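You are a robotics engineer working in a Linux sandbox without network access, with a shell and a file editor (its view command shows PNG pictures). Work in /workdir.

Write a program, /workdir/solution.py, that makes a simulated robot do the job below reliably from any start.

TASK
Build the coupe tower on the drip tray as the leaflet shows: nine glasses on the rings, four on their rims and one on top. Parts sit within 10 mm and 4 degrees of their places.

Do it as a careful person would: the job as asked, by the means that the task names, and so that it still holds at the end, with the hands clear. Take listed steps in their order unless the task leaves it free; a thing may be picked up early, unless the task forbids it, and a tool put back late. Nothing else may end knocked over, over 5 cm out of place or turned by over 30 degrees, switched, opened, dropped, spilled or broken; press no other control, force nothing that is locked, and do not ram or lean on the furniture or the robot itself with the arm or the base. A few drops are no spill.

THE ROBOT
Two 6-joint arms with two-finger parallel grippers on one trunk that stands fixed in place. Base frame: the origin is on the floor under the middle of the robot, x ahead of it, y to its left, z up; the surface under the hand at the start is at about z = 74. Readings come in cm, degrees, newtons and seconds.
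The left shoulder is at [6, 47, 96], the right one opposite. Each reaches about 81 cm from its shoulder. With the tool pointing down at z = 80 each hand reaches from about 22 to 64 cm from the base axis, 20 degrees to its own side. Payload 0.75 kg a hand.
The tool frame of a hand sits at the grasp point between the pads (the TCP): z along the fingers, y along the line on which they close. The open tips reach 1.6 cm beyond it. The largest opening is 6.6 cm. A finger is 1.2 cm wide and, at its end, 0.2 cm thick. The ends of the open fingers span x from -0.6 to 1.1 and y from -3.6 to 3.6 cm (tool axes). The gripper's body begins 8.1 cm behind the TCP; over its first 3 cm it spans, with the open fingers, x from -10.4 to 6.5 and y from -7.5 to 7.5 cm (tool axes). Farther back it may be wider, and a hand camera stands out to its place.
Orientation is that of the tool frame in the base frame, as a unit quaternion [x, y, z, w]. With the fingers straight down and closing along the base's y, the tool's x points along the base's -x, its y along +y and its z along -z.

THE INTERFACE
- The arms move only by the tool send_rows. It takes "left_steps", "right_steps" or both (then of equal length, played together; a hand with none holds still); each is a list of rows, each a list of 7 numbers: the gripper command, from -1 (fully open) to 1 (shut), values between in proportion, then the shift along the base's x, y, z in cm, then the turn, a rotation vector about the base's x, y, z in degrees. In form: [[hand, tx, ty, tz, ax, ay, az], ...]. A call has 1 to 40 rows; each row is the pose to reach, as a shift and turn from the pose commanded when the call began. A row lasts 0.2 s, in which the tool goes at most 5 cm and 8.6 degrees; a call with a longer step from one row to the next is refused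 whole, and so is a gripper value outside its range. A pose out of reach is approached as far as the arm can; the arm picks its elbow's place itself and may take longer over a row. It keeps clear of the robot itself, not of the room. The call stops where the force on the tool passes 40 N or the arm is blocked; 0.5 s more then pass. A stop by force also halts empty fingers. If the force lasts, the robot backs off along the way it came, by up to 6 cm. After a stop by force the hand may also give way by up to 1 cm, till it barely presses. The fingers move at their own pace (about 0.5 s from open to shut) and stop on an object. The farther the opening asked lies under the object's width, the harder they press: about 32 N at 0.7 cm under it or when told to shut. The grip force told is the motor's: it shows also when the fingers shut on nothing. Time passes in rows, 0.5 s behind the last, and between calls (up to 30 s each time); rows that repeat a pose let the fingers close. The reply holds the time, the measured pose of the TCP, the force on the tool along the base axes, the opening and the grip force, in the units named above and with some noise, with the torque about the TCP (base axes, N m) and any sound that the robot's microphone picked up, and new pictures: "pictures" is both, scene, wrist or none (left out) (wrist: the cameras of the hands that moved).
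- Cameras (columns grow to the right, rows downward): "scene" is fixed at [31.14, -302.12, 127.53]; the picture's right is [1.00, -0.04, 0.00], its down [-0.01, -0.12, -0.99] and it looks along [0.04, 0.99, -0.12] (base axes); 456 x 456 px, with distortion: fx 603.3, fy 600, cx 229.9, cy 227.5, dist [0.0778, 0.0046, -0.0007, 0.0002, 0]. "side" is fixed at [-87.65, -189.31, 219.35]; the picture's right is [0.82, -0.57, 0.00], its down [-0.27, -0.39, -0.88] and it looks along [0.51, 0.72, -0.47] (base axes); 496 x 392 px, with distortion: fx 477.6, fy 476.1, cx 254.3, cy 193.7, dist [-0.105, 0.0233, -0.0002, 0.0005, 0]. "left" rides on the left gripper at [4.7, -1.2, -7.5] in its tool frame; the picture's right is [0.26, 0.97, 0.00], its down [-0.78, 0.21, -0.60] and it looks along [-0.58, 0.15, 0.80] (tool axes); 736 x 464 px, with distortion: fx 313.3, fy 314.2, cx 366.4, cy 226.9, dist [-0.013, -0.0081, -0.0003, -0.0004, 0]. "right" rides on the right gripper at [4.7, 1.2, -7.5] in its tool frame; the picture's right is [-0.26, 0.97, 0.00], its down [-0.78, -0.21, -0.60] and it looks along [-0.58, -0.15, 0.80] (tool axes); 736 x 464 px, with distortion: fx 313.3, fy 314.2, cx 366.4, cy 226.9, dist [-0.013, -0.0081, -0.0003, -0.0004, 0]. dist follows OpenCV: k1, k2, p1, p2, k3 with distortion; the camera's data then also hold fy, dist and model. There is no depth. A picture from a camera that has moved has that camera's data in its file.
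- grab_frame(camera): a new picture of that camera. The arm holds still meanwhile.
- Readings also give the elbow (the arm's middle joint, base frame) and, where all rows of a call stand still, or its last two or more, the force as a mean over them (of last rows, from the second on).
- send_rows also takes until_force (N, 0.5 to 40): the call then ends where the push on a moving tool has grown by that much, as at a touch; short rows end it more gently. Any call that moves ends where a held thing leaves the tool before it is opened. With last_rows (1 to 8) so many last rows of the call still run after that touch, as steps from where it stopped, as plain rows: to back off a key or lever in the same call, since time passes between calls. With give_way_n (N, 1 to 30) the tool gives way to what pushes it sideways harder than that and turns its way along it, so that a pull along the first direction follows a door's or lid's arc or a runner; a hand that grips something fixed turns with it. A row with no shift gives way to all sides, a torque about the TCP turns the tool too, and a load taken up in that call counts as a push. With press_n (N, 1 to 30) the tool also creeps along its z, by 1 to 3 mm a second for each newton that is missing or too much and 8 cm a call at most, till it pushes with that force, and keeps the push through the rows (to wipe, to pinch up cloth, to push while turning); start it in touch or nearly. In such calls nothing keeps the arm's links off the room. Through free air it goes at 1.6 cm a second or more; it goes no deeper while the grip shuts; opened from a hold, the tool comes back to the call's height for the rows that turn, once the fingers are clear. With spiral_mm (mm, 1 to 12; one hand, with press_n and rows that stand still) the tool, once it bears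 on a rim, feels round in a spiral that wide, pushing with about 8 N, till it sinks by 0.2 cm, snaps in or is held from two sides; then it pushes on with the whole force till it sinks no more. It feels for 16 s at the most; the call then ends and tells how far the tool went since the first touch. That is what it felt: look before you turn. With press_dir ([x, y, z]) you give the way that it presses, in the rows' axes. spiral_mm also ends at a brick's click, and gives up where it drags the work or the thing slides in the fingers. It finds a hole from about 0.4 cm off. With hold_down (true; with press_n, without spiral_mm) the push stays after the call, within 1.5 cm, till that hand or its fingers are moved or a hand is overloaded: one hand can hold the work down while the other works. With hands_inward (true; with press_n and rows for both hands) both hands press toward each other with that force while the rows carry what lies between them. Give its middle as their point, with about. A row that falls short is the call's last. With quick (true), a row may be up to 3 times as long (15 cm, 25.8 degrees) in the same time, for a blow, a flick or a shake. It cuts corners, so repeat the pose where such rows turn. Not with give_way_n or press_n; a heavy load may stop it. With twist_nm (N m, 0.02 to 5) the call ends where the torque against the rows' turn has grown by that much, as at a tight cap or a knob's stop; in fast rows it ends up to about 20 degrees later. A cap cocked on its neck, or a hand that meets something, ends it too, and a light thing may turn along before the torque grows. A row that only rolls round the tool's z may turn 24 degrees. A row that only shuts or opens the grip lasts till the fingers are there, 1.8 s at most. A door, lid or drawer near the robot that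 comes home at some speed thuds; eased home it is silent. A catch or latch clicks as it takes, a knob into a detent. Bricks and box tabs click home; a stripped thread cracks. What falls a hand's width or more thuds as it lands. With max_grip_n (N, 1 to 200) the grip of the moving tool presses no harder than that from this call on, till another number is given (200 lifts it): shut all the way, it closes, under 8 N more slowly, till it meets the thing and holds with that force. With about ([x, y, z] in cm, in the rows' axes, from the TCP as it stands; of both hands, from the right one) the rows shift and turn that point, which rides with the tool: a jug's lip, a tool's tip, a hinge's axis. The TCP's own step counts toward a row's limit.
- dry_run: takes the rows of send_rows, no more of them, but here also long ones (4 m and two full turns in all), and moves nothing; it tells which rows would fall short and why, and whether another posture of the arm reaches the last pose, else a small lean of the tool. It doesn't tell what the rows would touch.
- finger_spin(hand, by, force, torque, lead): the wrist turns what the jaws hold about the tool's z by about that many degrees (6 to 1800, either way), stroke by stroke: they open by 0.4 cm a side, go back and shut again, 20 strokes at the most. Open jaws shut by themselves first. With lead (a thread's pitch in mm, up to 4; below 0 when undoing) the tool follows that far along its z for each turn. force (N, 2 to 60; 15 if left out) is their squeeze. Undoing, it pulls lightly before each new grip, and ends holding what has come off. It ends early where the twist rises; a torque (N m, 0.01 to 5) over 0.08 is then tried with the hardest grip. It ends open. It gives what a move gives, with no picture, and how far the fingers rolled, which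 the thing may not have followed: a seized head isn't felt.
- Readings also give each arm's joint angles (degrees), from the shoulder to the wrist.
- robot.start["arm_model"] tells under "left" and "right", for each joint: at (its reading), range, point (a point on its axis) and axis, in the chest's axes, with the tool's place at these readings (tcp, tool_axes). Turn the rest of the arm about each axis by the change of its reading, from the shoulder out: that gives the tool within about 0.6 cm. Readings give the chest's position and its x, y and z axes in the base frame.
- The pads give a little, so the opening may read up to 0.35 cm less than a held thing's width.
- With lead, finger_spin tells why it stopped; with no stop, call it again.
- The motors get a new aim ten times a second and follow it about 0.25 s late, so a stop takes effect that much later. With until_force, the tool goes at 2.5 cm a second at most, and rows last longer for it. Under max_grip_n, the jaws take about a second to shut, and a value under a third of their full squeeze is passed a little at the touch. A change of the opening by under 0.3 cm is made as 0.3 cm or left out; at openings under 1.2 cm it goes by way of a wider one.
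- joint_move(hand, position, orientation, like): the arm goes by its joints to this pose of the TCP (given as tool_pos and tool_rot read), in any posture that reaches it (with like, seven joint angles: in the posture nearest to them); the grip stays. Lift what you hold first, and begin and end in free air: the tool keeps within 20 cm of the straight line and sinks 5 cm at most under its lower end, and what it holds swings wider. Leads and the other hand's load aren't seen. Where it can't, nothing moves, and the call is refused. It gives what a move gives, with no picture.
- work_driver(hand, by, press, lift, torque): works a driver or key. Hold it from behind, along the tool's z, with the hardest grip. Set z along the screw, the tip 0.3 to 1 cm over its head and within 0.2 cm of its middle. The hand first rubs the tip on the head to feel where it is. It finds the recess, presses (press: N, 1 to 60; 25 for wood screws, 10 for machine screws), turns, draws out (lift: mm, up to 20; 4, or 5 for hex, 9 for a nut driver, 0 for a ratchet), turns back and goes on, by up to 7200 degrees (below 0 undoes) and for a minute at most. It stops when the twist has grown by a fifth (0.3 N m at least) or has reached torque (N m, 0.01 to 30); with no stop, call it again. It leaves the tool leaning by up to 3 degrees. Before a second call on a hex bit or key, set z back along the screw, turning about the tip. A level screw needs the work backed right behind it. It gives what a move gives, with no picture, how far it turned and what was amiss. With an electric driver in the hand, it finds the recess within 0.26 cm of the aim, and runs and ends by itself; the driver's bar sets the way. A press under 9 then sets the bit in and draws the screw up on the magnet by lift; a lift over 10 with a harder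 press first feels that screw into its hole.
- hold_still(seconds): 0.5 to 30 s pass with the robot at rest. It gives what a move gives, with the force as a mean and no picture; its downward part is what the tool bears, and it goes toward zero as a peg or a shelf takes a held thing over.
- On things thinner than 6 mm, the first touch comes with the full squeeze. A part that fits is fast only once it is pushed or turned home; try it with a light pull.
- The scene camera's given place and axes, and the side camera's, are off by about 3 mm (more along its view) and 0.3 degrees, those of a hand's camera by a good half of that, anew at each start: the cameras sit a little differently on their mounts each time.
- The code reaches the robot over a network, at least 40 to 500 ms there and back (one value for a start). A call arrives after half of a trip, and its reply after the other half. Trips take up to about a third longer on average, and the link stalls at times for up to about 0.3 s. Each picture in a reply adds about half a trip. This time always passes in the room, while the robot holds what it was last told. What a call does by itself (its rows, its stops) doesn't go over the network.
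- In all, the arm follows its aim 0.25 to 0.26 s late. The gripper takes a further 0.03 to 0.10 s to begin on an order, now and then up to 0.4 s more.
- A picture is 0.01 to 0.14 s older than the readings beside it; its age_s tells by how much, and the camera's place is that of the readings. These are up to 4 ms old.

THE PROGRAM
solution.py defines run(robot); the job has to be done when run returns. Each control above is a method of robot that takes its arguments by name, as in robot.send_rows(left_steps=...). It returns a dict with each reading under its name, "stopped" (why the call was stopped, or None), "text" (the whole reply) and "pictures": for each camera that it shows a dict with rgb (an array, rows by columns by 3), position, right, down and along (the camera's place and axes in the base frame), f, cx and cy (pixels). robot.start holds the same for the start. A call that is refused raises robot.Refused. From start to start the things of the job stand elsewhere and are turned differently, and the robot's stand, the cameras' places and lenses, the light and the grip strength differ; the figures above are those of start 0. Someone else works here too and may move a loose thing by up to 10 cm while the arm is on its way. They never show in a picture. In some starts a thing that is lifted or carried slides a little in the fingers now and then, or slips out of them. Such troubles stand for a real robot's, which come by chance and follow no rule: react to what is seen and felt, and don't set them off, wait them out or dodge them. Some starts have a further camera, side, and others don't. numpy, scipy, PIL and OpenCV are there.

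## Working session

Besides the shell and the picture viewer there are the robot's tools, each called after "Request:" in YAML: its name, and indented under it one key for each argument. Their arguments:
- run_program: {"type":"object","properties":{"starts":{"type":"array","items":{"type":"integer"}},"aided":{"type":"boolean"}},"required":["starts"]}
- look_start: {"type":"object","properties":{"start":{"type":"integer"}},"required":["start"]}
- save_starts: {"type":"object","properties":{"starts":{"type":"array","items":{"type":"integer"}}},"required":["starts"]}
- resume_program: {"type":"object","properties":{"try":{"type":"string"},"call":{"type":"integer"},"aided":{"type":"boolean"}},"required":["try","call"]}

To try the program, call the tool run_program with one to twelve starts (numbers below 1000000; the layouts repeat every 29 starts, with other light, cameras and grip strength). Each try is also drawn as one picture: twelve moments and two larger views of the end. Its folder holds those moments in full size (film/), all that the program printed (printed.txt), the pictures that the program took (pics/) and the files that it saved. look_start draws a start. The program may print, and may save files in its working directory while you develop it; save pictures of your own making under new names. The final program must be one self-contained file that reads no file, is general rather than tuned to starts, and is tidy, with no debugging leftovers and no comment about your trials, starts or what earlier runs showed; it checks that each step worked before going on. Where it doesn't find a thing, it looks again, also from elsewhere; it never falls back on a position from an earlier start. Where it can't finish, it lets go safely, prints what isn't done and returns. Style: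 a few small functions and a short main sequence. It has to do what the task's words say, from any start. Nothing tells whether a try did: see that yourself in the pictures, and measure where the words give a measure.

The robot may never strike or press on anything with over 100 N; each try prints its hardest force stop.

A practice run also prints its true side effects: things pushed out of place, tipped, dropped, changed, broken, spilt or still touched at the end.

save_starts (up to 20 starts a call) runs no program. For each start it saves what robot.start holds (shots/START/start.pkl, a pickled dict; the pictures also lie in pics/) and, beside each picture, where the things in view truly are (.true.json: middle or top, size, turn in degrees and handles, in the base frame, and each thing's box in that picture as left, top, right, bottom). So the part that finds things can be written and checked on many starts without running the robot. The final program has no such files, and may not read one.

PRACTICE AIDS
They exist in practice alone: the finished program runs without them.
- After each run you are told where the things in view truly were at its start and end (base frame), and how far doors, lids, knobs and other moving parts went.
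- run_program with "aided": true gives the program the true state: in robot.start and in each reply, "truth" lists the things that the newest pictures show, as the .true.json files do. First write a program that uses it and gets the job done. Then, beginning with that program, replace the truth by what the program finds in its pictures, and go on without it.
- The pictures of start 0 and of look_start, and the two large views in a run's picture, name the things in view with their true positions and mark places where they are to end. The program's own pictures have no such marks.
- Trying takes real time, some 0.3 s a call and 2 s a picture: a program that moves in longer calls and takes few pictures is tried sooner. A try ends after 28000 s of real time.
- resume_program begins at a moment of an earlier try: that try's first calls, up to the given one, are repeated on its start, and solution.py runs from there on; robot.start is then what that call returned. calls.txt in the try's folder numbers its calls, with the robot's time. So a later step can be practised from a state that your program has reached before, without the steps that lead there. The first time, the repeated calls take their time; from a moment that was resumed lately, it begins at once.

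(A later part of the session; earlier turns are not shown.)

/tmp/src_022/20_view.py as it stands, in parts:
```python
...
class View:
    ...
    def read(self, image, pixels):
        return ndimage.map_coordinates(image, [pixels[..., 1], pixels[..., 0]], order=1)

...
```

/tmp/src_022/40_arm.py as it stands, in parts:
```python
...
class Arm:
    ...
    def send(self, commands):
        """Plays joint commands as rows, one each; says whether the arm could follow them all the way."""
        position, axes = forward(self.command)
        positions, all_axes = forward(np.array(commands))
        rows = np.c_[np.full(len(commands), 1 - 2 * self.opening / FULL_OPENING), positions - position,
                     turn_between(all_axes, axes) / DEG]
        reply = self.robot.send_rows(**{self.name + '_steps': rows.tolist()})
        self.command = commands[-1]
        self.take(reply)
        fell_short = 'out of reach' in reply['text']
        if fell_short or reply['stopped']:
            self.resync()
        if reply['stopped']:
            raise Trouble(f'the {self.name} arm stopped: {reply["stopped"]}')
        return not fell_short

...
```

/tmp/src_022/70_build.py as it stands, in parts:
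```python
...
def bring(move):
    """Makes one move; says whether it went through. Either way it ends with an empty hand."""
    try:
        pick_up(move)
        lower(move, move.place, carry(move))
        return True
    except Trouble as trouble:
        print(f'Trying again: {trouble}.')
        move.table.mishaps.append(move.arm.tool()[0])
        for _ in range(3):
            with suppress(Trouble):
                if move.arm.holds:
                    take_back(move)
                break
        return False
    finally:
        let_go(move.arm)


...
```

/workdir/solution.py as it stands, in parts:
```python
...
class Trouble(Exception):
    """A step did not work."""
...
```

Request:
run_program:
  starts: [88,90,91,92,94,95,96,99,100,102,103,104]
  aided: true

```text
start 88: the program ran to its end; ended at 802 s after 577 calls; force stops 0; side effects: none; picture: runs/022_start88/film.png
truly, at the start (base frame, cm): coupe middle [29.9, 20.2, 78.4], turned 92.0 degrees; coupe middle [39.9, 20.8, 78.4], turned 92.0 degrees; coupe middle [51.5, 20.7, 78.4], turned 93.0 degrees; coupe middle [32.8, 34.5, 78.4], turned 86.0 degrees; coupe middle [47.5, 30.9, 78.4], turned 92.0 degrees; coupe middle [63.0, 27.2, 78.4], turned 20.0 degrees; coupe middle [49.9, 42.8, 78.4], turned 76.0 degrees; coupe middle [27.8, -16.7, 78.4], turned 89.0 degrees; coupe middle [37.3, -17.2, 78.4], turned 83.0 degrees; coupe middle [49.5, -17.7, 78.4], turned 90.0 degrees; coupe middle [29.1, -28.3, 78.4], turned 98.0 degrees; coupe middle [49.2, -28.3, 78.4], turned 94.0 degrees; coupe middle [38.7, -28.4, 78.4], turned -1.0 degrees; coupe middle [37.5, -38.8, 78.4], turned -104.0 degrees; drip tray middle [43.5, 2.0, 74.8], turned -90.0 degrees; tower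 leaflet middle [68.3, -9.2, 87.3], turned -91.0 degrees
truly, at the end (base frame, cm): coupe middle [51.4, 9.9, 78.9], turned 59.0 degrees; coupe middle [35.6, 9.8, 78.9], turned 62.0 degrees; coupe middle [43.5, 10.0, 78.9], turned 70.0 degrees; coupe middle [39.7, 5.9, 87.8], turned 33.0 degrees; coupe middle [47.5, 6.0, 87.8], turned 12.0 degrees; coupe middle [51.5, 1.9, 78.9], turned 34.0 degrees; coupe middle [43.4, 1.9, 96.7], turned -46.0 degrees; coupe middle [51.4, -5.9, 78.9], turned 131.0 degrees; coupe middle [43.5, 2.2, 78.9], turned 120.0 degrees; coupe middle [43.4, -5.9, 78.9], turned 99.0 degrees; coupe middle [47.5, -2.0, 87.8], turned 152.0 degrees; coupe middle [35.5, 2.0, 78.9], turned 144.0 degrees; coupe middle [35.5, -5.9, 78.9], turned 19.0 degrees; coupe middle [39.7, -2.1, 87.8], turned -44.0 degrees; absinthe glass middle [41.2, -52.5, 79.0], turned 90.0 degrees; absinthe glass middle [31.7, -52.5, 79.0], turned 90.0 degrees
survey 12 views 14 spare
Trying again: a coupe is not where it was.
survey 12 views 9 spare
The tower stands.
SCORE 14 worst 0.36 tilt 0 tray [43.5, 2.0, 74.8]

start 90: the program ran to its end; ended at 707 s after 582 calls; force stops 0; side effects: none; picture: runs/022_start90/film.png
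truly, at the start (base frame, cm): coupe middle [24.6, 19.8, 78.4], turned 74.0 degrees; coupe middle [35.8, 20.5, 78.4], turned 69.0 degrees; coupe middle [47.8, 17.0, 78.4], turned 89.0 degrees; coupe middle [46.0, 38.8, 78.4], turned 3.0 degrees; coupe middle [48.1, 26.9, 78.4], turned 80.0 degrees; coupe middle [60.4, 31.6, 78.4], turned 78.0 degrees; coupe middle [32.3, 34.0, 78.4], turned 117.0 degrees; coupe middle [25.2, -21.8, 78.4], turned 72.0 degrees; coupe middle [35.3, -22.5, 78.4], turned 92.0 degrees; coupe middle [46.1, -26.1, 78.4], turned -70.0 degrees; coupe middle [30.7, -31.7, 78.4], turned 90.0 degrees; coupe middle [40.9, -41.8, 78.4], turned 6.0 degrees; coupe middle [65.3, -34.5, 78.4], turned 116.0 degrees; coupe middle [29.7, -45.1, 78.4], turned 45.0 degrees; drip tray middle [38.5, -3.0, 74.8], turned -90.0 degrees; tower leaflet middle [65.8, -2.6, 87.3], turned -97.0 degrees
truly, at the end (base frame, cm): coupe middle [38.5, -3.0, 78.9], turned -6.0 degrees; coupe middle [38.6, 4.8, 78.9], turned 49.0 degrees; coupe middle [46.5, 4.9, 78.9], turned 63.0 degrees; coupe middle [34.6, 1.0, 87.8], turned -45.0 degrees; coupe middle [30.7, 4.8, 78.9], turned 73.0 degrees; coupe middle [30.8, -3.2, 78.9], turned 127.0 degrees; coupe middle [42.5, 1.0, 87.8], turned 40.0 degrees; coupe middle [46.4, -3.0, 78.9], turned 139.0 degrees; coupe middle [46.3, -10.9, 78.9], turned 115.0 degrees; coupe middle [38.4, -10.9, 78.9], turned -48.0 degrees; coupe middle [30.5, -10.8, 78.9], turned 112.0 degrees; coupe middle [34.6, -7.0, 87.8], turned 55.0 degrees; coupe middle [42.4, -6.7, 87.8], turned 41.0 degrees; coupe middle [38.5, -3.0, 96.7], turned 145.0 degrees; absinthe glass middle [36.2, -57.5, 79.0], turned 90.0 degrees; absinthe glass middle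 [26.7, -57.5, 79.0], turned 90.0 degrees
survey 12 views 14 spare
Trying again: a coupe is not where it was.
survey 12 views 12 spare
The tower stands.
SCORE 14 worst 0.36 tilt 0 tray [38.5, -3.0, 74.8]

start 91: the program ran to its end; ended at 748 s after 579 calls; force stops 0; side effects: none; picture: runs/022_start91/film.png
truly, at the start (base frame, cm): coupe middle [28.0, 20.8, 78.4], turned 95.0 degrees; coupe middle [37.7, 20.6, 78.4], turned 84.0 degrees; coupe middle [50.4, 20.8, 78.4], turned 102.0 degrees; coupe middle [30.0, 30.8, 78.4], turned 88.0 degrees; coupe middle [45.2, 31.0, 78.4], turned -92.0 degrees; coupe middle [61.5, 31.6, 78.4], turned 77.0 degrees; coupe middle [35.4, 45.5, 78.4], turned -104.0 degrees; coupe middle [31.1, -17.6, 78.4], turned 89.0 degrees; coupe middle [40.5, -16.7, 78.4], turned 92.0 degrees; coupe middle [51.1, -16.2, 78.4], turned 94.0 degrees; coupe middle [32.8, -28.6, 78.4], turned 73.0 degrees; coupe middle [61.5, -36.7, 78.4], turned 6.0 degrees; coupe middle [57.4, -26.3, 78.4], turned 97.0 degrees; coupe middle [45.2, -41.0, 78.4], turned -142.0 degrees; drip tray middle [43.5, 2.0, 74.8], turned -90.0 degrees; tower leaflet middle [69.6, 4.0, 87.3], turned -88.0 degrees
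truly, at the end (base frame, cm): coupe middle [51.3, 9.9, 78.9], turned 70.0 degrees; coupe middle [51.3, 1.7, 78.9], turned 7.0 degrees; coupe middle [43.4, 10.0, 78.9], turned 74.0 degrees; coupe middle [47.5, 6.0, 87.8], turned 22.0 degrees; coupe middle [39.6, 5.9, 87.8], turned -144.0 degrees; coupe middle [35.8, 9.8, 78.9], turned 170.0 degrees; coupe middle [43.6, 1.9, 96.7], turned 160.0 degrees; coupe middle [43.4, -6.0, 78.9], turned 110.0 degrees; coupe middle [43.4, 1.9, 78.9], turned 142.0 degrees; coupe middle [51.4, -5.9, 78.9], turned 132.0 degrees; coupe middle [35.6, -5.8, 78.9], turned 93.0 degrees; coupe middle [47.5, -1.9, 87.8], turned -7.0 degrees; coupe middle [35.5, 2.0, 78.9], turned 89.0 degrees; coupe middle [39.7, -1.9, 87.8], turned -89.0 degrees; absinthe glass middle [31.7, -52.5, 79.0], turned 90.0 degrees; absinthe glass middle [41.2, -52.5, 79.0], turned 90.0 degrees
survey 12 views 14 spare
Trying again: a coupe is not where it was.
survey 12 views 9 spare
slid 531 [1.11 0.57 0.71]
The tower stands.
SCORE 14 worst 0.32 tilt 0 tray [43.5, 2.0, 74.8]

start 92: the program ran to its end; ended at 763 s after 629 calls; force stops 0; side effects: none; picture: runs/022_start92/film.png
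truly, at the start (base frame, cm): coupe middle [23.5, 20.6, 78.4], turned 89.0 degrees; coupe middle [34.2, 21.1, 78.4], turned 98.0 degrees; coupe middle [45.5, 21.6, 78.4], turned 87.0 degrees; coupe middle [26.7, 31.5, 78.4], turned 99.0 degrees; coupe middle [67.1, 30.5, 78.4], turned 3.0 degrees; coupe middle [51.7, 32.1, 78.4], turned 84.0 degrees; coupe middle [40.6, 32.1, 78.4], turned -121.0 degrees; coupe middle [23.5, -19.0, 78.4], turned 86.0 degrees; coupe middle [37.7, -16.6, 78.4], turned 89.0 degrees; coupe middle [44.0, -28.2, 78.4], turned -73.0 degrees; coupe middle [32.8, -30.7, 78.4], turned -180.0 degrees; coupe middle [32.7, -42.8, 78.4], turned -4.0 degrees; coupe middle [48.4, -16.2, 78.4], turned 1.0 degrees; coupe middle [55.6, -28.9, 78.4], turned 180.0 degrees; drip tray middle [38.5, 2.0, 74.8], turned -90.0 degrees; tower leaflet middle [68.2, 2.3, 87.3], turned -76.0 degrees
truly, at the end (base frame, cm): coupe middle [46.3, 10.1, 78.9], turned 40.0 degrees; coupe middle [38.6, 10.1, 78.9], turned 72.0 degrees; coupe middle [30.6, 10.1, 78.9], turned 56.0 degrees; coupe middle [42.5, 6.2, 87.8], turned 43.0 degrees; coupe middle [46.8, 1.9, 78.9], turned -2.0 degrees; coupe middle [38.6, 2.0, 96.7], turned 46.0 degrees; coupe middle [34.6, 6.2, 87.8], turned -167.0 degrees; coupe middle [38.3, -5.9, 78.9], turned 149.0 degrees; coupe middle [38.3, 1.9, 78.9], turned 121.0 degrees; coupe middle [30.6, 2.0, 78.9], turned -39.0 degrees; coupe middle [42.3, -2.1, 87.8], turned -128.0 degrees; coupe middle [34.6, -2.0, 87.8], turned 68.0 degrees; coupe middle [46.3, -5.9, 78.9], turned 18.0 degrees; coupe middle [30.6, -5.9, 78.9], turned 97.0 degrees; absinthe glass middle [36.2, -52.5, 79.0], turned 90.0 degrees; absinthe glass middle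 [26.7, -52.5, 79.0], turned 90.0 degrees
survey 12 views 14 spare
Trying again: a coupe is not where it was.
survey 12 views 2 spare
The tower stands.
SCORE 14 worst 0.61 tilt 0 tray [38.5, 2.0, 74.8]

start 94: the program ran to its end; ended at 810 s after 612 calls; force stops 0; side effects: none; picture: runs/022_start94/film.png
truly, at the start (base frame, cm): coupe middle [33.0, 42.9, 78.4], turned -14.0 degrees; coupe middle [37.2, 21.7, 78.4], turned 90.0 degrees; coupe middle [47.8, 22.4, 78.4], turned 88.0 degrees; coupe middle [26.7, 24.1, 78.4], turned 128.0 degrees; coupe middle [46.8, 44.2, 78.4], turned -77.0 degrees; coupe middle [62.1, 31.8, 78.4], turned -39.0 degrees; coupe middle [48.3, 32.2, 78.4], turned 96.0 degrees; coupe middle [25.6, -16.0, 78.4], turned 91.0 degrees; coupe middle [40.8, -21.7, 78.4], turned 97.0 degrees; coupe middle [50.4, -16.1, 78.4], turned 91.0 degrees; coupe middle [26.9, -26.6, 78.4], turned 100.0 degrees; coupe middle [49.5, -36.0, 78.4], turned 79.0 degrees; coupe middle [60.6, -35.7, 78.4], turned -71.0 degrees; coupe middle [32.2, -38.0, 78.4], turned 115.0 degrees; drip tray middle [38.5, 2.0, 74.8], turned -90.0 degrees; tower leaflet middle [66.9, 2.0, 87.3], turned -90.0 degrees
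truly, at the end (base frame, cm): coupe middle [34.5, 5.6, 87.8], turned -66.0 degrees; coupe middle [46.4, 2.0, 78.9], turned 38.0 degrees; coupe middle [46.4, 9.7, 78.9], turned 73.0 degrees; coupe middle [38.6, 10.0, 78.9], turned 108.0 degrees; coupe middle [38.5, 2.0, 96.7], turned -161.0 degrees; coupe middle [30.5, 10.2, 78.9], turned 54.0 degrees; coupe middle [42.5, 5.9, 87.8], turned 58.0 degrees; coupe middle [38.5, 2.0, 78.9], turned 160.0 degrees; coupe middle [38.6, -5.8, 78.9], turned 116.0 degrees; coupe middle [46.6, -6.2, 78.9], turned 106.0 degrees; coupe middle [30.5, 1.9, 78.9], turned 144.0 degrees; coupe middle [42.4, -1.9, 87.8], turned 119.0 degrees; coupe middle [30.6, -5.7, 78.9], turned -123.0 degrees; coupe middle [34.6, -2.1, 87.8], turned 166.0 degrees; absinthe glass middle [36.2, -52.5, 79.0], turned 90.0 degrees; absinthe glass middle [26.7, -52.5, 79.0], turned 90.0 degrees
survey 12 views 14 spare
slid 266 [0.3  0.05 0.01]
Trying again: a coupe is not where it was.
survey 12 views 7 spare
slid 478 [ 0.47 -0.03  0.15]
nudge 10 [-0.16  0.57 -0.21]
The tower stands.
SCORE 14 worst 0.64 tilt 0 tray [38.5, 2.0, 74.8]

start 95: the program ran to its end; ended at 700 s after 536 calls; force stops 0; side effects: none; picture: runs/022_start95/film.png
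truly, at the start (base frame, cm): coupe middle [30.5, 21.5, 78.4], turned 90.0 degrees; coupe middle [40.6, 21.2, 78.4], turned 84.0 degrees; coupe middle [51.5, 23.1, 78.4], turned -53.0 degrees; coupe middle [40.3, 32.1, 78.4], turned 86.0 degrees; coupe middle [36.1, 43.5, 78.4], turned -144.0 degrees; coupe middle [62.0, 37.0, 78.4], turned -58.0 degrees; coupe middle [46.7, 42.7, 78.4], turned -90.0 degrees; coupe middle [31.7, -17.4, 78.4], turned 93.0 degrees; coupe middle [42.0, -16.7, 78.4], turned 87.0 degrees; coupe middle [52.3, -16.7, 78.4], turned 78.0 degrees; coupe middle [36.6, -28.1, 78.4], turned 81.0 degrees; coupe middle [50.7, -36.6, 78.4], turned -75.0 degrees; coupe middle [62.7, -26.6, 78.4], turned 92.0 degrees; coupe middle [35.3, -43.0, 78.4], turned 170.0 degrees; drip tray middle [43.5, 2.0, 74.8], turned -90.0 degrees; tower leaflet middle [70.5, 5.1, 87.3], turned -88.0 degrees
truly, at the end (base frame, cm): coupe middle [51.4, 10.0, 78.9], turned 70.0 degrees; coupe middle [51.4, 2.0, 78.9], turned 9.0 degrees; coupe middle [43.4, 10.0, 78.9], turned -71.0 degrees; coupe middle [35.6, 9.9, 78.9], turned 57.0 degrees; coupe middle [43.5, 1.9, 96.7], turned 116.0 degrees; coupe middle [47.6, 5.9, 87.8], turned -1.0 degrees; coupe middle [39.8, 6.1, 87.8], turned -152.0 degrees; coupe middle [35.7, 2.0, 78.9], turned 130.0 degrees; coupe middle [43.6, -5.9, 78.9], turned 106.0 degrees; coupe middle [43.8, 1.8, 78.9], turned 130.0 degrees; coupe middle [35.7, -6.0, 78.9], turned 107.0 degrees; coupe middle [47.7, -2.0, 87.8], turned 12.0 degrees; coupe middle [51.4, -6.0, 78.9], turned 17.0 degrees; coupe middle [39.7, -2.0, 87.8], turned -107.0 degrees; absinthe glass middle [41.2, -52.5, 79.0], turned 90.0 degrees; absinthe glass middle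 [31.7, -52.5, 79.0], turned 90.0 degrees
survey 12 views 14 spare
The tower stands.
SCORE 14 worst 0.38 tilt 0 tray [43.5, 2.0, 74.8]

start 96: the program ran to its end; ended at 640 s after 534 calls; force stops 0; side effects: none; picture: runs/022_start96/film.png
truly, at the start (base frame, cm): coupe middle [25.2, 20.9, 78.4], turned 80.0 degrees; coupe middle [36.9, 15.0, 78.4], turned 86.0 degrees; coupe middle [46.5, 16.5, 78.4], turned 90.0 degrees; coupe middle [26.0, 32.7, 78.4], turned 99.0 degrees; coupe middle [41.9, 25.6, 78.4], turned 90.0 degrees; coupe middle [58.8, 29.6, 78.4], turned 111.0 degrees; coupe middle [43.6, 36.1, 78.4], turned 112.0 degrees; coupe middle [22.7, -21.2, 78.4], turned 85.0 degrees; coupe middle [39.9, -21.4, 78.4], turned 89.0 degrees; coupe middle [60.0, -37.8, 78.4], turned 113.0 degrees; coupe middle [29.8, -30.6, 78.4], turned 87.0 degrees; coupe middle [40.7, -33.4, 78.4], turned 97.0 degrees; coupe middle [49.3, -44.2, 78.4], turned 82.0 degrees; coupe middle [28.6, -46.5, 78.4], turned 56.0 degrees; drip tray middle [38.5, -3.0, 74.8], turned -90.0 degrees; tower leaflet middle [64.1, -6.4, 87.3], turned -93.0 degrees
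truly, at the end (base frame, cm): coupe middle [38.6, 4.9, 78.9], turned 36.0 degrees; coupe middle [46.4, 5.0, 78.9], turned 61.0 degrees; coupe middle [38.6, -2.8, 78.9], turned 36.0 degrees; coupe middle [42.4, 1.1, 87.8], turned 18.0 degrees; coupe middle [30.7, -2.9, 78.9], turned 47.0 degrees; coupe middle [30.6, 4.8, 78.9], turned 138.0 degrees; coupe middle [34.7, 0.9, 87.8], turned 47.0 degrees; coupe middle [46.4, -10.6, 78.9], turned 149.0 degrees; coupe middle [46.4, -2.9, 78.9], turned 136.0 degrees; coupe middle [42.5, -6.8, 87.8], turned 61.0 degrees; coupe middle [38.3, -11.0, 78.9], turned 109.0 degrees; coupe middle [30.4, -10.9, 78.9], turned 132.0 degrees; coupe middle [34.6, -6.9, 87.8], turned 92.0 degrees; coupe middle [38.5, -3.2, 96.7], turned 164.0 degrees; absinthe glass middle [36.2, -57.5, 79.0], turned 90.0 degrees; absinthe glass middle [26.7, -57.5, 79.0], turned 90.0 degrees
survey 12 views 14 spare
The tower stands.
SCORE 14 worst 0.45 tilt 0 tray [38.5, -3.0, 74.8]

start 99: the program ran to its end; ended at 831 s after 581 calls; force stops 0; side effects: none; picture: runs/022_start99/film.png
truly, at the start (base frame, cm): coupe middle [28.6, 20.7, 78.4], turned 100.0 degrees; coupe middle [47.3, 20.5, 78.4], turned 78.0 degrees; coupe middle [69.1, 34.7, 78.4], turned 70.0 degrees; coupe middle [35.1, 30.8, 78.4], turned 86.0 degrees; coupe middle [45.0, 30.6, 78.4], turned 93.0 degrees; coupe middle [56.0, 33.7, 78.4], turned 111.0 degrees; coupe middle [45.0, 40.0, 78.4], turned 89.0 degrees; coupe middle [28.2, -18.8, 78.4], turned 97.0 degrees; coupe middle [43.5, -16.7, 78.4], turned 82.0 degrees; coupe middle [37.5, -29.6, 78.4], turned -122.0 degrees; coupe middle [33.5, -43.0, 78.4], turned 150.0 degrees; coupe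 middle [50.9, -28.3, 78.4], turned -103.0 degrees; coupe middle [66.8, -27.8, 78.4], turned 150.0 degrees; coupe middle [56.2, -42.3, 78.4], turned -24.0 degrees; drip tray middle [43.5, 2.0, 74.8], turned -90.0 degrees; tower leaflet middle [68.7, 4.5, 87.3], turned -92.0 degrees
truly, at the end (base frame, cm): coupe middle [51.4, 10.1, 78.9], turned 81.0 degrees; coupe middle [51.5, 2.0, 78.9], turned 11.0 degrees; coupe middle [47.4, 6.1, 87.8], turned 96.0 degrees; coupe middle [35.6, 9.9, 78.9], turned 64.0 degrees; coupe middle [43.4, 10.1, 78.9], turned 64.0 degrees; coupe middle [39.5, 6.2, 87.8], turned 99.0 degrees; coupe middle [43.6, 2.0, 96.7], turned -39.0 degrees; coupe middle [43.6, -5.9, 78.9], turned 118.0 degrees; coupe middle [51.4, -5.8, 78.9], turned 133.0 degrees; coupe middle [35.5, -5.9, 78.9], turned -86.0 degrees; coupe middle [39.5, -1.8, 87.8], turned -127.0 degrees; coupe middle [35.5, 1.9, 78.9], turned -54.0 degrees; coupe middle [43.5, 2.1, 78.9], turned 130.0 degrees; coupe middle [47.4, -2.0, 87.8], turned 20.0 degrees; absinthe glass middle [31.7, -52.5, 79.0], turned 90.0 degrees; absinthe glass middle [41.2, -52.5, 79.0], turned 90.0 degrees
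survey 12 views 14 spare
Trying again: a coupe is not where it was.
survey 12 views 12 spare
The tower stands.
SCORE 14 worst 0.45 tilt 0 tray [43.5, 2.0, 74.8]

start 100: the program ran to its end; ended at 629 s after 530 calls; force stops 0; side effects: none; picture: runs/022_start100/film.png
truly, at the start (base frame, cm): coupe middle [31.0, 20.8, 78.4], turned 87.0 degrees; coupe middle [41.0, 21.5, 78.4], turned 90.0 degrees; coupe middle [50.5, 24.3, 78.4], turned 90.0 degrees; coupe middle [36.0, 32.7, 78.4], turned 87.0 degrees; coupe middle [49.2, 37.6, 78.4], turned 148.0 degrees; coupe middle [65.4, 29.4, 78.4], turned -71.0 degrees; coupe middle [29.3, 45.9, 78.4], turned 56.0 degrees; coupe middle [27.8, -17.1, 78.4], turned 86.0 degrees; coupe middle [45.8, -17.6, 78.4], turned 88.0 degrees; coupe middle [49.4, -40.9, 78.4], turned 55.0 degrees; coupe middle [31.1, -28.0, 78.4], turned 101.0 degrees; coupe middle [45.4, -29.9, 78.4], turned 80.0 degrees; coupe middle [61.5, -29.7, 78.4], turned 140.0 degrees; coupe middle [30.3, -41.1, 78.4], turned 133.0 degrees; drip tray middle [43.5, 2.0, 74.8], turned -90.0 degrees; tower leaflet middle [71.3, -0.7, 87.3], turned -84.0 degrees
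truly, at the end (base frame, cm): coupe middle [51.4, 9.9, 78.9], turned 62.0 degrees; coupe middle [43.6, 9.7, 78.9], turned 68.0 degrees; coupe middle [35.8, 9.7, 78.9], turned 55.0 degrees; coupe middle [47.4, 5.9, 87.8], turned 18.0 degrees; coupe middle [39.6, 5.9, 87.8], turned 94.0 degrees; coupe middle [51.5, 1.7, 78.9], turned -39.0 degrees; coupe middle [43.4, 1.7, 96.7], turned -80.0 degrees; coupe middle [51.3, -6.0, 78.9], turned 137.0 degrees; coupe middle [43.5, 1.9, 78.9], turned 147.0 degrees; coupe middle [47.5, -2.0, 87.8], turned 153.0 degrees; coupe middle [35.4, 2.0, 78.9], turned 146.0 degrees; coupe middle [35.4, -5.9, 78.9], turned 116.0 degrees; coupe middle [43.4, -6.0, 78.9], turned 47.0 degrees; coupe middle [39.5, -2.0, 87.8], turned -158.0 degrees; absinthe glass middle [41.2, -52.5, 79.0], turned 90.0 degrees; absinthe glass middle [31.7, -52.5, 79.0], turned 90.0 degrees
survey 12 views 14 spare
The tower stands.
SCORE 14 worst 0.45 tilt 0 tray [43.5, 2.0, 74.8]

start 102: the program ran to its end; ended at 689 s after 578 calls; force stops 0; side effects: none; picture: runs/022_start102/film.png
truly, at the start (base frame, cm): coupe middle [26.2, 15.8, 78.4], turned 78.0 degrees; coupe middle [37.2, 15.1, 78.4], turned 89.0 degrees; coupe middle [46.5, 16.5, 78.4], turned 90.0 degrees; coupe middle [28.6, 26.2, 78.4], turned 76.0 degrees; coupe middle [44.4, 31.6, 78.4], turned -168.0 degrees; coupe middle [61.6, 26.5, 78.4], turned -146.0 degrees; coupe middle [33.0, 36.7, 78.4], turned -168.0 degrees; coupe middle [25.2, -21.7, 78.4], turned 92.0 degrees; coupe middle [35.1, -21.5, 78.4], turned 90.0 degrees; coupe middle [44.8, -23.7, 78.4], turned 85.0 degrees; coupe middle [24.6, -32.7, 78.4], turned 91.0 degrees; coupe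 middle [43.5, -42.9, 78.4], turned -158.0 degrees; coupe middle [58.3, -37.8, 78.4], turned -117.0 degrees; coupe middle [29.0, -48.2, 78.4], turned -168.0 degrees; drip tray middle [38.5, -3.0, 74.8], turned -90.0 degrees; tower leaflet middle [65.4, -6.2, 87.3], turned -85.0 degrees
truly, at the end (base frame, cm): coupe middle [38.5, -2.9, 78.9], turned 13.0 degrees; coupe middle [46.2, 5.1, 78.9], turned 60.0 degrees; coupe middle [38.6, 4.8, 78.9], turned 73.0 degrees; coupe middle [30.6, -3.0, 78.9], turned 47.0 degrees; coupe middle [42.4, 1.0, 87.8], turned 106.0 degrees; coupe middle [30.5, 4.7, 78.9], turned -82.0 degrees; coupe middle [34.7, 0.9, 87.8], turned 134.0 degrees; coupe middle [46.5, -10.7, 78.9], turned 150.0 degrees; coupe middle [46.6, -3.0, 78.9], turned 135.0 degrees; coupe middle [38.4, -11.0, 78.9], turned 111.0 degrees; coupe middle [30.7, -10.8, 78.9], turned 136.0 degrees; coupe middle [34.6, -6.9, 87.8], turned -109.0 degrees; coupe middle [42.5, -7.0, 87.8], turned -148.0 degrees; coupe middle [38.7, -3.1, 96.7], turned -57.0 degrees; absinthe glass middle [36.2, -57.5, 79.0], turned 90.0 degrees; absinthe glass middle [26.7, -57.5, 79.0], turned 90.0 degrees
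survey 12 views 14 spare
Trying again: a coupe is not where it was.
survey 12 views 10 spare
The tower stands.
SCORE 14 worst 0.4 tilt 0 tray [38.5, -3.0, 74.8]

start 103: the program ran to its end; ended at 813 s after 566 calls; force stops 0; side effects: none; picture: runs/022_start103/film.png
truly, at the start (base frame, cm): coupe middle [24.3, 15.9, 78.4], turned 96.0 degrees; coupe middle [38.1, 15.2, 78.4], turned 91.0 degrees; coupe middle [51.3, 25.0, 78.4], turned -118.0 degrees; coupe middle [48.3, 35.5, 78.4], turned 89.0 degrees; coupe middle [36.5, 24.4, 78.4], turned 89.0 degrees; coupe middle [62.5, 30.8, 78.4], turned -175.0 degrees; coupe middle [28.8, 35.3, 78.4], turned -82.0 degrees; coupe middle [23.3, -22.4, 78.4], turned 103.0 degrees; coupe middle [36.1, -21.7, 78.4], turned -99.0 degrees; coupe middle [52.2, -30.8, 78.4], turned -62.0 degrees; coupe middle [31.5, -38.1, 78.4], turned 6.0 degrees; coupe middle [41.3, -31.7, 78.4], turned 90.0 degrees; coupe middle [54.3, -46.0, 78.4], turned -152.0 degrees; coupe middle [36.5, -48.5, 78.4], turned 177.0 degrees; drip tray middle [38.5, -3.0, 74.8], turned -90.0 degrees; tower leaflet middle [66.9, -3.0, 87.3], turned -90.0 degrees
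truly, at the end (base frame, cm): coupe middle [38.6, -3.0, 78.9], turned 13.0 degrees; coupe middle [46.5, 4.8, 78.9], turned 68.0 degrees; coupe middle [30.6, -3.2, 78.9], turned -126.0 degrees; coupe middle [34.6, 1.0, 87.8], turned 53.0 degrees; coupe middle [38.4, 4.9, 78.9], turned 71.0 degrees; coupe middle [30.4, 4.6, 78.9], turned -115.0 degrees; coupe middle [42.5, 1.1, 87.8], turned -156.0 degrees; coupe middle [46.6, -10.9, 78.9], turned 164.0 degrees; coupe middle [46.2, -3.3, 78.9], turned -49.0 degrees; coupe middle [38.5, -10.9, 78.9], turned -93.0 degrees; coupe middle [42.5, -7.1, 87.8], turned 65.0 degrees; coupe middle [30.3, -11.1, 78.9], turned 131.0 degrees; coupe middle [34.4, -7.2, 87.8], turned -167.0 degrees; coupe middle [38.4, -3.0, 96.7], turned -73.0 degrees; absinthe glass middle [36.2, -57.5, 79.0], turned 90.0 degrees; absinthe glass middle [26.7, -57.5, 79.0], turned 90.0 degrees
survey 12 views 14 spare
slid 166 [0.14 0.15 0.23]
unseen in hand, call 330
nudge 13 [ 0.4  -0.14 -0.34]
The tower stands.
SCORE 14 worst 0.64 tilt 0 tray [38.5, -3.0, 74.8]

start 104: the program ran to its end; ended at 681 s after 533 calls; force stops 0; side effects: none; picture: runs/022_start104/film.png
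truly, at the start (base frame, cm): coupe middle [30.2, 20.9, 78.4], turned -75.0 degrees; coupe middle [40.4, 20.4, 78.4], turned 83.0 degrees; coupe middle [46.0, 41.4, 78.4], turned 169.0 degrees; coupe middle [26.5, 30.8, 78.4], turned 92.0 degrees; coupe middle [48.8, 30.8, 78.4], turned -91.0 degrees; coupe middle [59.5, 33.7, 78.4], turned -119.0 degrees; coupe middle [27.6, 40.4, 78.4], turned -2.0 degrees; coupe middle [23.6, -16.0, 78.4], turned 92.0 degrees; coupe middle [36.3, -17.2, 78.4], turned 91.0 degrees; coupe middle [46.6, -17.3, 78.4], turned 91.0 degrees; coupe middle [28.4, -28.9, 78.4], turned -105.0 degrees; coupe middle [41.3, -26.7, 78.4], turned 90.0 degrees; coupe middle [63.3, -29.5, 78.4], turned -42.0 degrees; coupe middle [46.8, -39.9, 78.4], turned 47.0 degrees; drip tray middle [38.5, 2.0, 74.8], turned -90.0 degrees; tower leaflet middle [65.6, 0.0, 87.3], turned -85.0 degrees
truly, at the end (base frame, cm): coupe middle [46.3, 9.9, 78.9], turned -87.0 degrees; coupe middle [46.4, 2.0, 78.9], turned 28.0 degrees; coupe middle [38.4, 1.9, 96.7], turned 90.0 degrees; coupe middle [38.6, 9.7, 78.9], turned 62.0 degrees; coupe middle [30.6, 9.8, 78.9], turned -105.0 degrees; coupe middle [42.5, 5.9, 87.8], turned -65.0 degrees; coupe middle [34.6, 5.8, 87.8], turned -46.0 degrees; coupe middle [46.5, -5.9, 78.9], turned 157.0 degrees; coupe middle [38.6, 2.1, 78.9], turned 129.0 degrees; coupe middle [38.5, -5.7, 78.9], turned 113.0 degrees; coupe middle [42.4, -2.0, 87.8], turned -48.0 degrees; coupe middle [30.4, -6.2, 78.9], turned 112.0 degrees; coupe middle [30.6, 2.2, 78.9], turned -108.0 degrees; coupe middle [34.4, -1.9, 87.8], turned 82.0 degrees; absinthe glass middle [36.2, -52.5, 79.0], turned 90.0 degrees; absinthe glass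 middle [26.7, -52.5, 79.0], turned 90.0 degrees
survey 12 views 14 spare
The tower stands.
SCORE 14 worst 0.64 tilt 0 tray [38.5, 2.0, 74.8]
```

```bash
cd /workdir; python3 - <<'E'
def edit(p,*pairs):
    s=open(p).read()
    for a,b in pairs:
        assert s.count(a)==1,(p,a,s.count(a))
        s=s.replace(a,b)
    open(p,'w').write(s)
edit('src/70_build.py',
('''    except Trouble as trouble:
        print(f'Trying again''','''    except (Trouble, move.arm.robot.Refused) as trouble:
        print(f'Trying again'''))
E
cat dev/e8.py; ls dev/e*.py; grep -n "Refused" src/*.py
```

```text
def _run(robot):
    arms, table = [Arm(robot, 'left'), Arm(robot, 'right')], Table()
    prepare(arms, table); survey(arms, table)
    for step in range(13):
        for attempt in range(4):
            if table.sits_well(step, strictly=False): break
            fill(arms, table, step, attempt)
    rng = np.random.default_rng(int(abs(table.spare[0].middle[0]) * 1000))
    def truth(tag):
        T = [t for t in robot.grab_frame(camera='scene')['truth'] if t['name'] == 'coupe' and t['centre'][2] < 78.7]
        print('  ', tag, [(t['centre'], t['tilt']) for t in T])
    for k in range(7):
        if not table.spare: break
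        if not table.spare[0].lies:
            move = plan(arms, table, 13); arm = move.arm
            try:
                pick_up(move)
                arm.line(*move.grip.pose(move.rim + UP * 3, move.spin)); measure_grip(move, True)
                spot = table.tray[0] + [rng.uniform(-8, 14), arm.side * rng.uniform(26, 36), HEIGHT + 3]
                for _ in range(50):
                    h = rng.uniform(0, 2 * np.pi); spin = np.array([h, 32 * DEG, move.spin[2]])
                    if joint_margin(arm.joints(*move.grip.pose(spot, spin))) > 8 * DEG and hand_at(*move.grip.pose(spot, spin))[:, 2].min() > 82: break
                arm.line(*move.grip.pose(spot, move.spin)); arm.line(*move.grip.pose(spot, spin))
                arm.fingers(4.0)
            except Trouble as t: print(t)
            let_go(arm); park(arm); table.spare = []
            truth('dropped'); survey(arms, table)
        if table.spare and table.spare[0].lies:
            try: move = plan(arms, table, 13)
            except Trouble as t: print(t); break
            ok = bring(move); park(move.arm); truth(f'moved {ok} width {[l for l in LOG if l["kind"] == "fingers" and l["by"][0] == "pick_up"][-1]["width"]}')
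            table.spare = []; survey(arms, table)
    try: build(arms, table)
    except Trouble as t: print('Not done', t)
dev/e1.py
dev/e10.py
dev/e11.py
dev/e2.py
dev/e3.py
dev/e4.py
dev/e5.py
dev/e6.py
dev/e7.py
dev/e8.py
dev/e9.py
src/40_arm.py:94:        except self.robot.Refused:
src/70_build.py:131:    except (Trouble, move.arm.robot.Refused) as trouble:
src/70_build.py:203:    except (Trouble, robot.Refused) as trouble:
src/70_build.py:206:            with suppress(Trouble, robot.Refused):
```

```bash
cd /workdir; python3 - <<'E'
def edit(p,*pairs):
    s=open(p).read()
    for a,b in pairs:
        assert s.count(a)==1,(p,a,s.count(a))
        s=s.replace(a,b)
    open(p,'w').write(s)
edit('src/70_build.py',
('''    except (Trouble, move.arm.robot.Refused) as trouble:
        print(f'Trying again''','''    except Trouble as trouble:
        print(f'Trying again'''),
("with suppress(Trouble, robot.Refused):","with suppress(Trouble):"))
edit('src/40_arm.py',
('''        reply = self.robot.send_rows(**{self.name + '_steps': rows.tolist()})
''','''        try:
            reply = self.robot.send_rows(**{self.name + '_steps': rows.tolist()})
        except self.robot.Refused as refusal:
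            raise Trouble(f'a move of the {self.name} arm was refused: {refusal}') from refusal
'''))
E
sed -i 's/for k in range(7):/for k in range(5):/' dev/e8.py; dev/build.sh; cat dev/e8.py >> solution.py
```

```text
1155 solution.py
```

Request:
run_program:
  starts: [105,107,110,113]
  aided: true

```text
start 105: the program ran to its end; ended at 1246 s after 993 calls; force stops 0; side effects: none; picture: runs/023_start105/film.png
truly, at the start (base frame, cm): coupe middle [24.5, 16.3, 78.4], turned 87.0 degrees; coupe middle [34.2, 16.3, 78.4], turned -89.0 degrees; coupe middle [45.9, 15.6, 78.4], turned 83.0 degrees; coupe middle [23.9, 28.4, 78.4], turned 89.0 degrees; coupe middle [49.0, 35.5, 78.4], turned 163.0 degrees; coupe middle [58.7, 24.1, 78.4], turned 77.0 degrees; coupe middle [37.9, 32.4, 78.4], turned 72.0 degrees; coupe middle [24.5, -22.0, 78.4], turned 89.0 degrees; coupe middle [35.8, -21.5, 78.4], turned 79.0 degrees; coupe middle [47.0, -28.0, 78.4], turned 9.0 degrees; coupe middle [33.7, -33.3, 78.4], turned -84.0 degrees; coupe middle [50.6, -44.4, 78.4], turned 156.0 degrees; coupe middle [57.8, -33.3, 78.4], turned 106.0 degrees; coupe middle [36.3, -46.2, 78.4], turned -104.0 degrees; drip tray middle [38.5, -3.0, 74.8], turned -90.0 degrees; tower leaflet middle [64.7, -5.3, 87.3], turned -95.0 degrees
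truly, at the end (base frame, cm): coupe middle [38.6, 4.9, 78.9], turned 37.0 degrees; coupe middle [38.4, -2.7, 78.9], turned -132.0 degrees; coupe middle [46.3, 5.3, 78.9], turned 53.0 degrees; coupe middle [30.7, 4.8, 78.9], turned 32.0 degrees; coupe middle [34.6, 1.3, 87.8], turned 134.0 degrees; coupe middle [30.8, -3.0, 78.9], turned 99.0 degrees; coupe middle [42.6, 1.0, 87.8], turned 9.0 degrees; coupe middle [46.3, -10.8, 78.9], turned 141.0 degrees; coupe middle [46.3, -2.7, 78.9], turned 120.0 degrees; coupe middle [38.5, -10.9, 78.9], turned 30.0 degrees; coupe middle [30.4, -10.7, 78.9], turned -53.0 degrees; coupe middle [34.5, -7.0, 87.8], turned 161.0 degrees; coupe middle [42.4, -6.8, 87.8], turned 69.0 degrees; coupe middle [38.4, -3.0, 96.7], turned 21.0 degrees; absinthe glass middle [36.2, -57.5, 79.0], turned 90.0 degrees; absinthe glass middle [26.7, -57.5, 79.0], turned 90.0 degrees
tray looks 2
survey 12 views 14 spare
Trying again: the right arm stopped: stopped in row 7 (right hand): the held thing left the tool; the commanded pose is now the measured one.
survey 12 views 9 spare
unseen in hand, call 418
slid 422 [ 0.3   0.04 -0.01]
   dropped [([45.3, -49.2, 77.3], 85)]
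survey 12 views 1 spare ('lying', [45.2, -55.0, 77.7], 0.3)
shifts right [ 45.2 -55.   77.7] [-76.  85. -76.] lean -90 cost 0 call 606
   moved True width 0.64 [([39.7, -27.7, 77.3], 85)]
survey 12 views 1 spare ('lying', [37.1, -33.4, 77.7], 0.46)
rights right [ 37.1 -33.4  77.7] [-108.   85.   59.] lean 44 cost 2 call 652
   moved True width 0.51 [([38.0, -32.0, 78.4], 0)]
survey 12 views 1 spare
   dropped [([49.9, -36.2, 78.4], 0)]
survey 12 views 1 spare
   dropped [([23.1, -38.7, 77.3], 85)]
survey 36 views 1 spare ('lying', [18.8, -37.3, 77.7], 0.19)
shifts right [ 18.8 -37.3  77.7] [136.  85. 157.] lean -90 cost 1 call 857
   moved True width 0.67 [([40.4, -27.8, 77.3], 85)]
survey 12 views 1 spare ('lying', [38.0, -33.4, 77.7], 0.44)
rights right [ 38.  -33.4  77.7] [-108.   85.   58.] lean 44 cost 2 call 904
slid 923 [0.55 0.25 0.54]
   moved True width 0.64 [([38.3, -31.9, 78.4], 0)]
survey 12 views 1 spare
SCORE 14 worst 0.61 tilt 0 tray [38.5, -3.0, 74.8]

start 107: the program ran to its end; ended at 1496 s after 1131 calls; force stops 0; side effects: none; picture: runs/023_start107/film.png
truly, at the start (base frame, cm): coupe middle [25.9, 16.0, 78.4], turned 98.0 degrees; coupe middle [36.7, 16.5, 78.4], turned 89.0 degrees; coupe middle [47.4, 17.7, 78.4], turned 85.0 degrees; coupe middle [33.4, 26.5, 78.4], turned 97.0 degrees; coupe middle [44.2, 30.7, 78.4], turned -142.0 degrees; coupe middle [59.4, 34.4, 78.4], turned -172.0 degrees; coupe middle [30.7, 36.7, 78.4], turned -87.0 degrees; coupe middle [26.1, -22.3, 78.4], turned 88.0 degrees; coupe middle [36.2, -21.2, 78.4], turned 84.0 degrees; coupe middle [47.5, -21.1, 78.4], turned 95.0 degrees; coupe middle [29.4, -40.8, 78.4], turned -83.0 degrees; coupe middle [45.8, -31.4, 78.4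], turned 87.0 degrees; coupe middle [60.7, -40.2, 78.4], turned -110.0 degrees; coupe middle [43.5, -45.8, 78.4], turned -118.0 degrees; drip tray middle [38.5, -3.0, 74.8], turned -90.0 degrees; tower leaflet middle [66.2, -0.4, 87.3], turned -99.0 degrees
truly, at the end (base frame, cm): coupe middle [46.3, 5.0, 78.9], turned 43.0 degrees; coupe middle [38.5, -3.2, 78.9], turned 44.0 degrees; coupe middle [38.4, 4.9, 78.9], turned 68.0 degrees; coupe middle [30.8, -3.4, 78.9], turned 58.0 degrees; coupe middle [30.6, 4.9, 78.9], turned -174.0 degrees; coupe middle [42.6, 0.9, 87.8], turned -139.0 degrees; coupe middle [34.5, 0.9, 87.8], turned -143.0 degrees; coupe middle [38.9, -11.0, 78.9], turned 132.0 degrees; coupe middle [46.4, -11.2, 78.9], turned 97.0 degrees; coupe middle [46.5, -3.1, 78.9], turned 136.0 degrees; coupe middle [42.5, -7.3, 87.8], turned -26.0 degrees; coupe middle [30.5, -11.1, 78.9], turned 118.0 degrees; coupe middle [38.6, -3.2, 96.7], turned -15.0 degrees; coupe middle [34.6, -7.2, 87.8], turned -69.0 degrees; absinthe glass middle [36.2, -57.5, 79.0], turned 90.0 degrees; absinthe glass middle [26.7, -57.5, 79.0], turned 90.0 degrees
survey 12 views 14 spare
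Trying again: a coupe is not where it was.
survey 12 views 9 spare
slid 305 [0.28 0.29 0.4 ]
slid 307 [0.16 0.18 0.29]
slid 340 [ 0.22 -0.17  0.23]
   dropped [([38.2, -32.2, 77.3], 85)]
survey 12 views 1 spare ('lying', [34.6, -28.6, 77.7], 0.56)
rights right [ 34.6 -28.6  77.7] [116.  85. 131.] lean -44 cost 3 call 600
slid 619 [-0.05  0.3   0.13]
   moved True width 0.49 [([40.4, -32.1, 78.4], 0)]
survey 12 views 1 spare
   dropped [([37.2, -31.9, 77.3], 85)]
survey 12 views 1 spare ('lying', [36.4, -36.7, 77.7], 0.38)
rights right [ 36.4 -36.7  77.7] [-80.  85.  61.] lean 44 cost 4 call 706
   moved True width 0.49 [([40.3, -32.4, 78.4], 0)]
survey 12 views 1 spare
   dropped [([39.1, -34.2, 77.3], 85)]
survey 12 views 1 spare ('lying', [36.4, -38.8, 77.7], 0.59)
shifts right [ 36.4 -38.8  77.7] [-100.   85. -100.] lean -90 cost 0 call 812
   moved True width 0.65 [([42.0, -27.9, 77.3], 85)]
survey 12 views 1 spare ('lying', [38.8, -32.5, 77.7], 0.49)
rights right [ 38.8 -32.5  77.7] [-108.   85.   59.] lean 44 cost 2 call 858
   moved True width 0.6 [([40.5, -32.2, 78.4], 0)]
survey 12 views 1 spare
   dropped [([50.4, -39.3, 77.3], 85)]
survey 12 views 1 spare ('lying', [48.4, -44.5, 77.7], 0.62)
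shifts right [ 48.4 -44.5  77.7] [-88.  85. -74.] lean -90 cost 3 call 964
   moved True width 0.66 [([42.2, -27.8, 77.3], 85)]
survey 12 views 1 spare ('lying', [39.1, -32.2, 77.7], 0.52)
survey 12 views 1 spare ('lying', [39.1, -32.2, 77.7], 0.55)
rights right [ 39.1 -32.2  77.7] [-112.   85.   59.] lean 44 cost 2 call 1036
slid 1055 [0.27 0.16 0.56]
survey 12 views 1 spare
SCORE 14 worst 0.54 tilt 0 tray [38.5, -3.0, 74.8]

start 110: the program ran to its end; ended at 1311 s after 928 calls; force stops 0; side effects: none; picture: runs/023_start110/film.png
truly, at the start (base frame, cm): coupe middle [30.9, 26.8, 78.4], turned 97.0 degrees; coupe middle [67.1, 29.8, 78.4], turned 83.0 degrees; coupe middle [50.3, 20.7, 78.4], turned 93.0 degrees; coupe middle [30.1, 44.6, 78.4], turned -154.0 degrees; coupe middle [43.9, 31.7, 78.4], turned 76.0 degrees; coupe middle [56.8, 30.7, 78.4], turned 90.0 degrees; coupe middle [57.5, 41.5, 78.4], turned 87.0 degrees; coupe middle [28.1, -16.4, 78.4], turned 87.0 degrees; coupe middle [38.0, -16.3, 78.4], turned 88.0 degrees; coupe middle [50.4, -16.5, 78.4], turned 95.0 degrees; coupe middle [36.1, -26.0, 78.4], turned 87.0 degrees; coupe middle [47.2, -26.8, 78.4], turned 96.0 degrees; coupe middle [62.8, -30.5, 78.4], turned 104.0 degrees; coupe middle [31.3, -39.6, 78.4], turned 131.0 degrees; drip tray middle [43.5, 2.0, 74.8], turned -90.0 degrees; tower leaflet middle [70.0, -0.4, 87.3], turned -95.0 degrees
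truly, at the end (base frame, cm): coupe middle [43.4, 9.9, 78.9], turned 80.0 degrees; coupe middle [51.3, 1.7, 78.9], turned 129.0 degrees; coupe middle [51.3, 10.0, 78.9], turned 66.0 degrees; coupe middle [43.4, 2.0, 96.7], turned 122.0 degrees; coupe middle [47.2, 5.4, 87.8], turned 15.0 degrees; coupe middle [35.6, 9.8, 78.9], turned 103.0 degrees; coupe middle [39.7, 5.9, 87.8], turned 114.0 degrees; coupe middle [43.3, -5.9, 78.9], turned 118.0 degrees; coupe middle [51.2, -5.8, 78.9], turned 127.0 degrees; coupe middle [43.4, 2.2, 78.9], turned 152.0 degrees; coupe middle [35.6, -5.9, 78.9], turned 108.0 degrees; coupe middle [47.1, -2.3, 87.8], turned -167.0 degrees; coupe middle [35.6, 2.2, 78.9], turned 70.0 degrees; coupe middle [39.3, -1.9, 87.8], turned -153.0 degrees; absinthe glass middle [41.2, -52.5, 79.0], turned 90.0 degrees; absinthe glass middle [31.7, -52.5, 79.0], turned 90.0 degrees
survey 12 views 14 spare
Trying again: a coupe is not where it was.
survey 12 views 13 spare
slid 408 [0.44 0.06 0.02]
   dropped [([56.6, 30.8, 78.4], 0)]
survey 12 views 1 spare
   dropped [([47.8, 38.4, 77.3], 85)]
survey 12 views 1 spare ('lying', [46.6, 42.0, 77.7], 0.56)
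shifts left [46.6 42.  77.7] [96. 85. 96.] lean -90 cost 0 call 641
   moved True width 0.66 [([41.1, 27.0, 77.3], 85)]
survey 12 views 1 spare ('lying', [39.4, 30.3, 77.7], 0.29)
rights left [39.4 30.3 77.7] [108.  85. -62.] lean 44 cost 2 call 687
   moved True width 0.55 [([39.1, 31.0, 78.4], 0)]
survey 12 views 1 spare
   dropped [([50.3, 40.4, 77.3], 85)]
survey 12 views 1 spare ('lying', [53.5, 41.1, 77.7], 0.27)
shifts left [53.5 41.1 77.7] [20. 85. 20.] lean -90 cost 0 call 793
   moved True width 0.65 [([40.6, 27.1, 77.3], 85)]
survey 12 views 1 spare ('lying', [38.8, 30.0, 77.7], 0.32)
rights left [38.8 30.  77.7] [108.  85. -62.] lean 44 cost 2 call 839
   moved True width 0.45 [([39.2, 31.2, 78.4], 0)]
survey 12 views 1 spare
SCORE 14 worst 0.51 tilt 0 tray [43.5, 2.0, 74.8]

start 113: the program ran to its end; ended at 1684 s after 1128 calls; force stops 0; side effects: none; picture: runs/023_start113/film.png
truly, at the start (base frame, cm): coupe middle [35.5, 21.6, 78.4], turned 89.0 degrees; coupe middle [68.1, 37.3, 78.4], turned -179.0 degrees; coupe middle [47.8, 21.1, 78.4], turned 102.0 degrees; coupe middle [35.0, 30.7, 78.4], turned 92.0 degrees; coupe middle [46.3, 30.7, 78.4], turned 90.0 degrees; coupe middle [57.3, 34.6, 78.4], turned 86.0 degrees; coupe middle [46.5, 41.0, 78.4], turned -59.0 degrees; coupe middle [30.7, -18.9, 78.4], turned 76.0 degrees; coupe middle [43.6, -17.0, 78.4], turned 71.0 degrees; coupe middle [56.4, -29.7, 78.4], turned 34.0 degrees; coupe middle [44.9, -30.1, 78.4], turned -102.0 degrees; coupe middle [33.9, -37.6, 78.4], turned -149.0 degrees; coupe middle [55.9, -17.7, 78.4], turned -171.0 degrees; coupe middle [49.8, -47.0, 78.4], turned -92.0 degrees; drip tray middle [43.5, 2.0, 74.8], turned -90.0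 degrees; tower leaflet middle [72.8, 1.9, 87.3], turned -88.0 degrees
truly, at the end (base frame, cm): coupe middle [51.3, 9.8, 78.9], turned 59.0 degrees; coupe middle [43.4, 9.8, 78.9], turned -95.0 degrees; coupe middle [51.7, 2.1, 78.9], turned 20.0 degrees; coupe middle [35.6, 9.9, 78.9], turned 66.0 degrees; coupe middle [47.4, 6.0, 87.8], turned 18.0 degrees; coupe middle [39.6, 5.9, 87.8], turned 105.0 degrees; coupe middle [43.5, 1.7, 96.7], turned 120.0 degrees; coupe middle [43.4, -5.9, 78.9], turned 88.0 degrees; coupe middle [51.3, -6.0, 78.9], turned 121.0 degrees; coupe middle [35.9, 2.1, 78.9], turned 48.0 degrees; coupe middle [35.7, -6.1, 78.9], turned -67.0 degrees; coupe middle [47.7, -2.2, 87.8], turned -49.0 degrees; coupe middle [43.8, 1.7, 78.9], turned -138.0 degrees; coupe middle [39.7, -2.0, 87.8], turned -18.0 degrees; absinthe glass middle [41.2, -52.5, 79.0], turned 90.0 degrees; absinthe glass middle [31.7, -52.5, 79.0], turned 90.0 degrees
survey 12 views 14 spare
Trying again: a coupe is not where it was.
survey 12 views 10 spare
slid 338 [0.36 0.04 0.04]
   dropped [([47.1, 31.7, 77.3], 85)]
survey 12 views 1 spare ('lying', [51.8, 30.2, 77.7], 0.53)
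shifts left [51.8 30.2 77.7] [-24.  85. -24.] lean -90 cost 0 call 596
   moved True width 0.65 [([38.1, 26.4, 77.2], 86)]
survey 12 views 1 spare ('lying', [38.9, 31.1, 77.7], 0.5)
rights left [38.9 31.1 77.7] [ 88.  85. -82.] lean 44 cost 3 call 643
   moved True width 0.49 [([37.4, 31.0, 78.4], 0)]
survey 12 views 1 spare
   dropped [([59.1, 31.1, 77.3], 85)]
survey 12 views 1 spare ('lying', [61.7, 35.6, 77.7], 0.45)
rights left [61.7 35.6 77.7] [  64.   85. -117.] lean 58 cost 3 call 748
   moved True width 0.65 [([37.1, 31.1, 78.4], 0)]
survey 12 views 1 spare
   dropped [([37.8, 38.1, 77.3], 85)]
survey 12 views 1 spare ('lying', [37.7, 34.1, 77.7], 0.47)
rights left [37.7 34.1 77.7] [ -96.   85. -106.] lean -44 cost 3 call 854
unseen in hand, call 868
unseen in hand, call 870
unseen in hand, call 873
unseen in hand, call 875
unseen in hand, call 877
unseen in hand, call 879
   moved True width 0.46 [([37.6, 31.3, 78.4], 0)]
survey 12 views 1 spare
   dropped [([41.8, 37.8, 77.3], 85)]
survey 12 views 1 spare ('lying', [46.7, 38.9, 77.7], 0.4)
shifts left [46.7 38.9 77.7] [ 8. 85.  8.] lean -90 cost 0 call 960
   moved True width 0.66 [([39.4, 26.7, 77.3], 85)]
survey 12 views 1 spare ('lying', [38.6, 31.1, 77.7], 0.4)
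survey 12 views 1 spare ('lying', [38.6, 31.1, 77.7], 0.38)
rights left [38.6 31.1 77.7] [108.  85. -61.] lean 44 cost 2 call 1033
survey 12 views 1 spare
SCORE 14 worst 0.51 tilt 0 tray [43.5, 2.0, 74.8]
```

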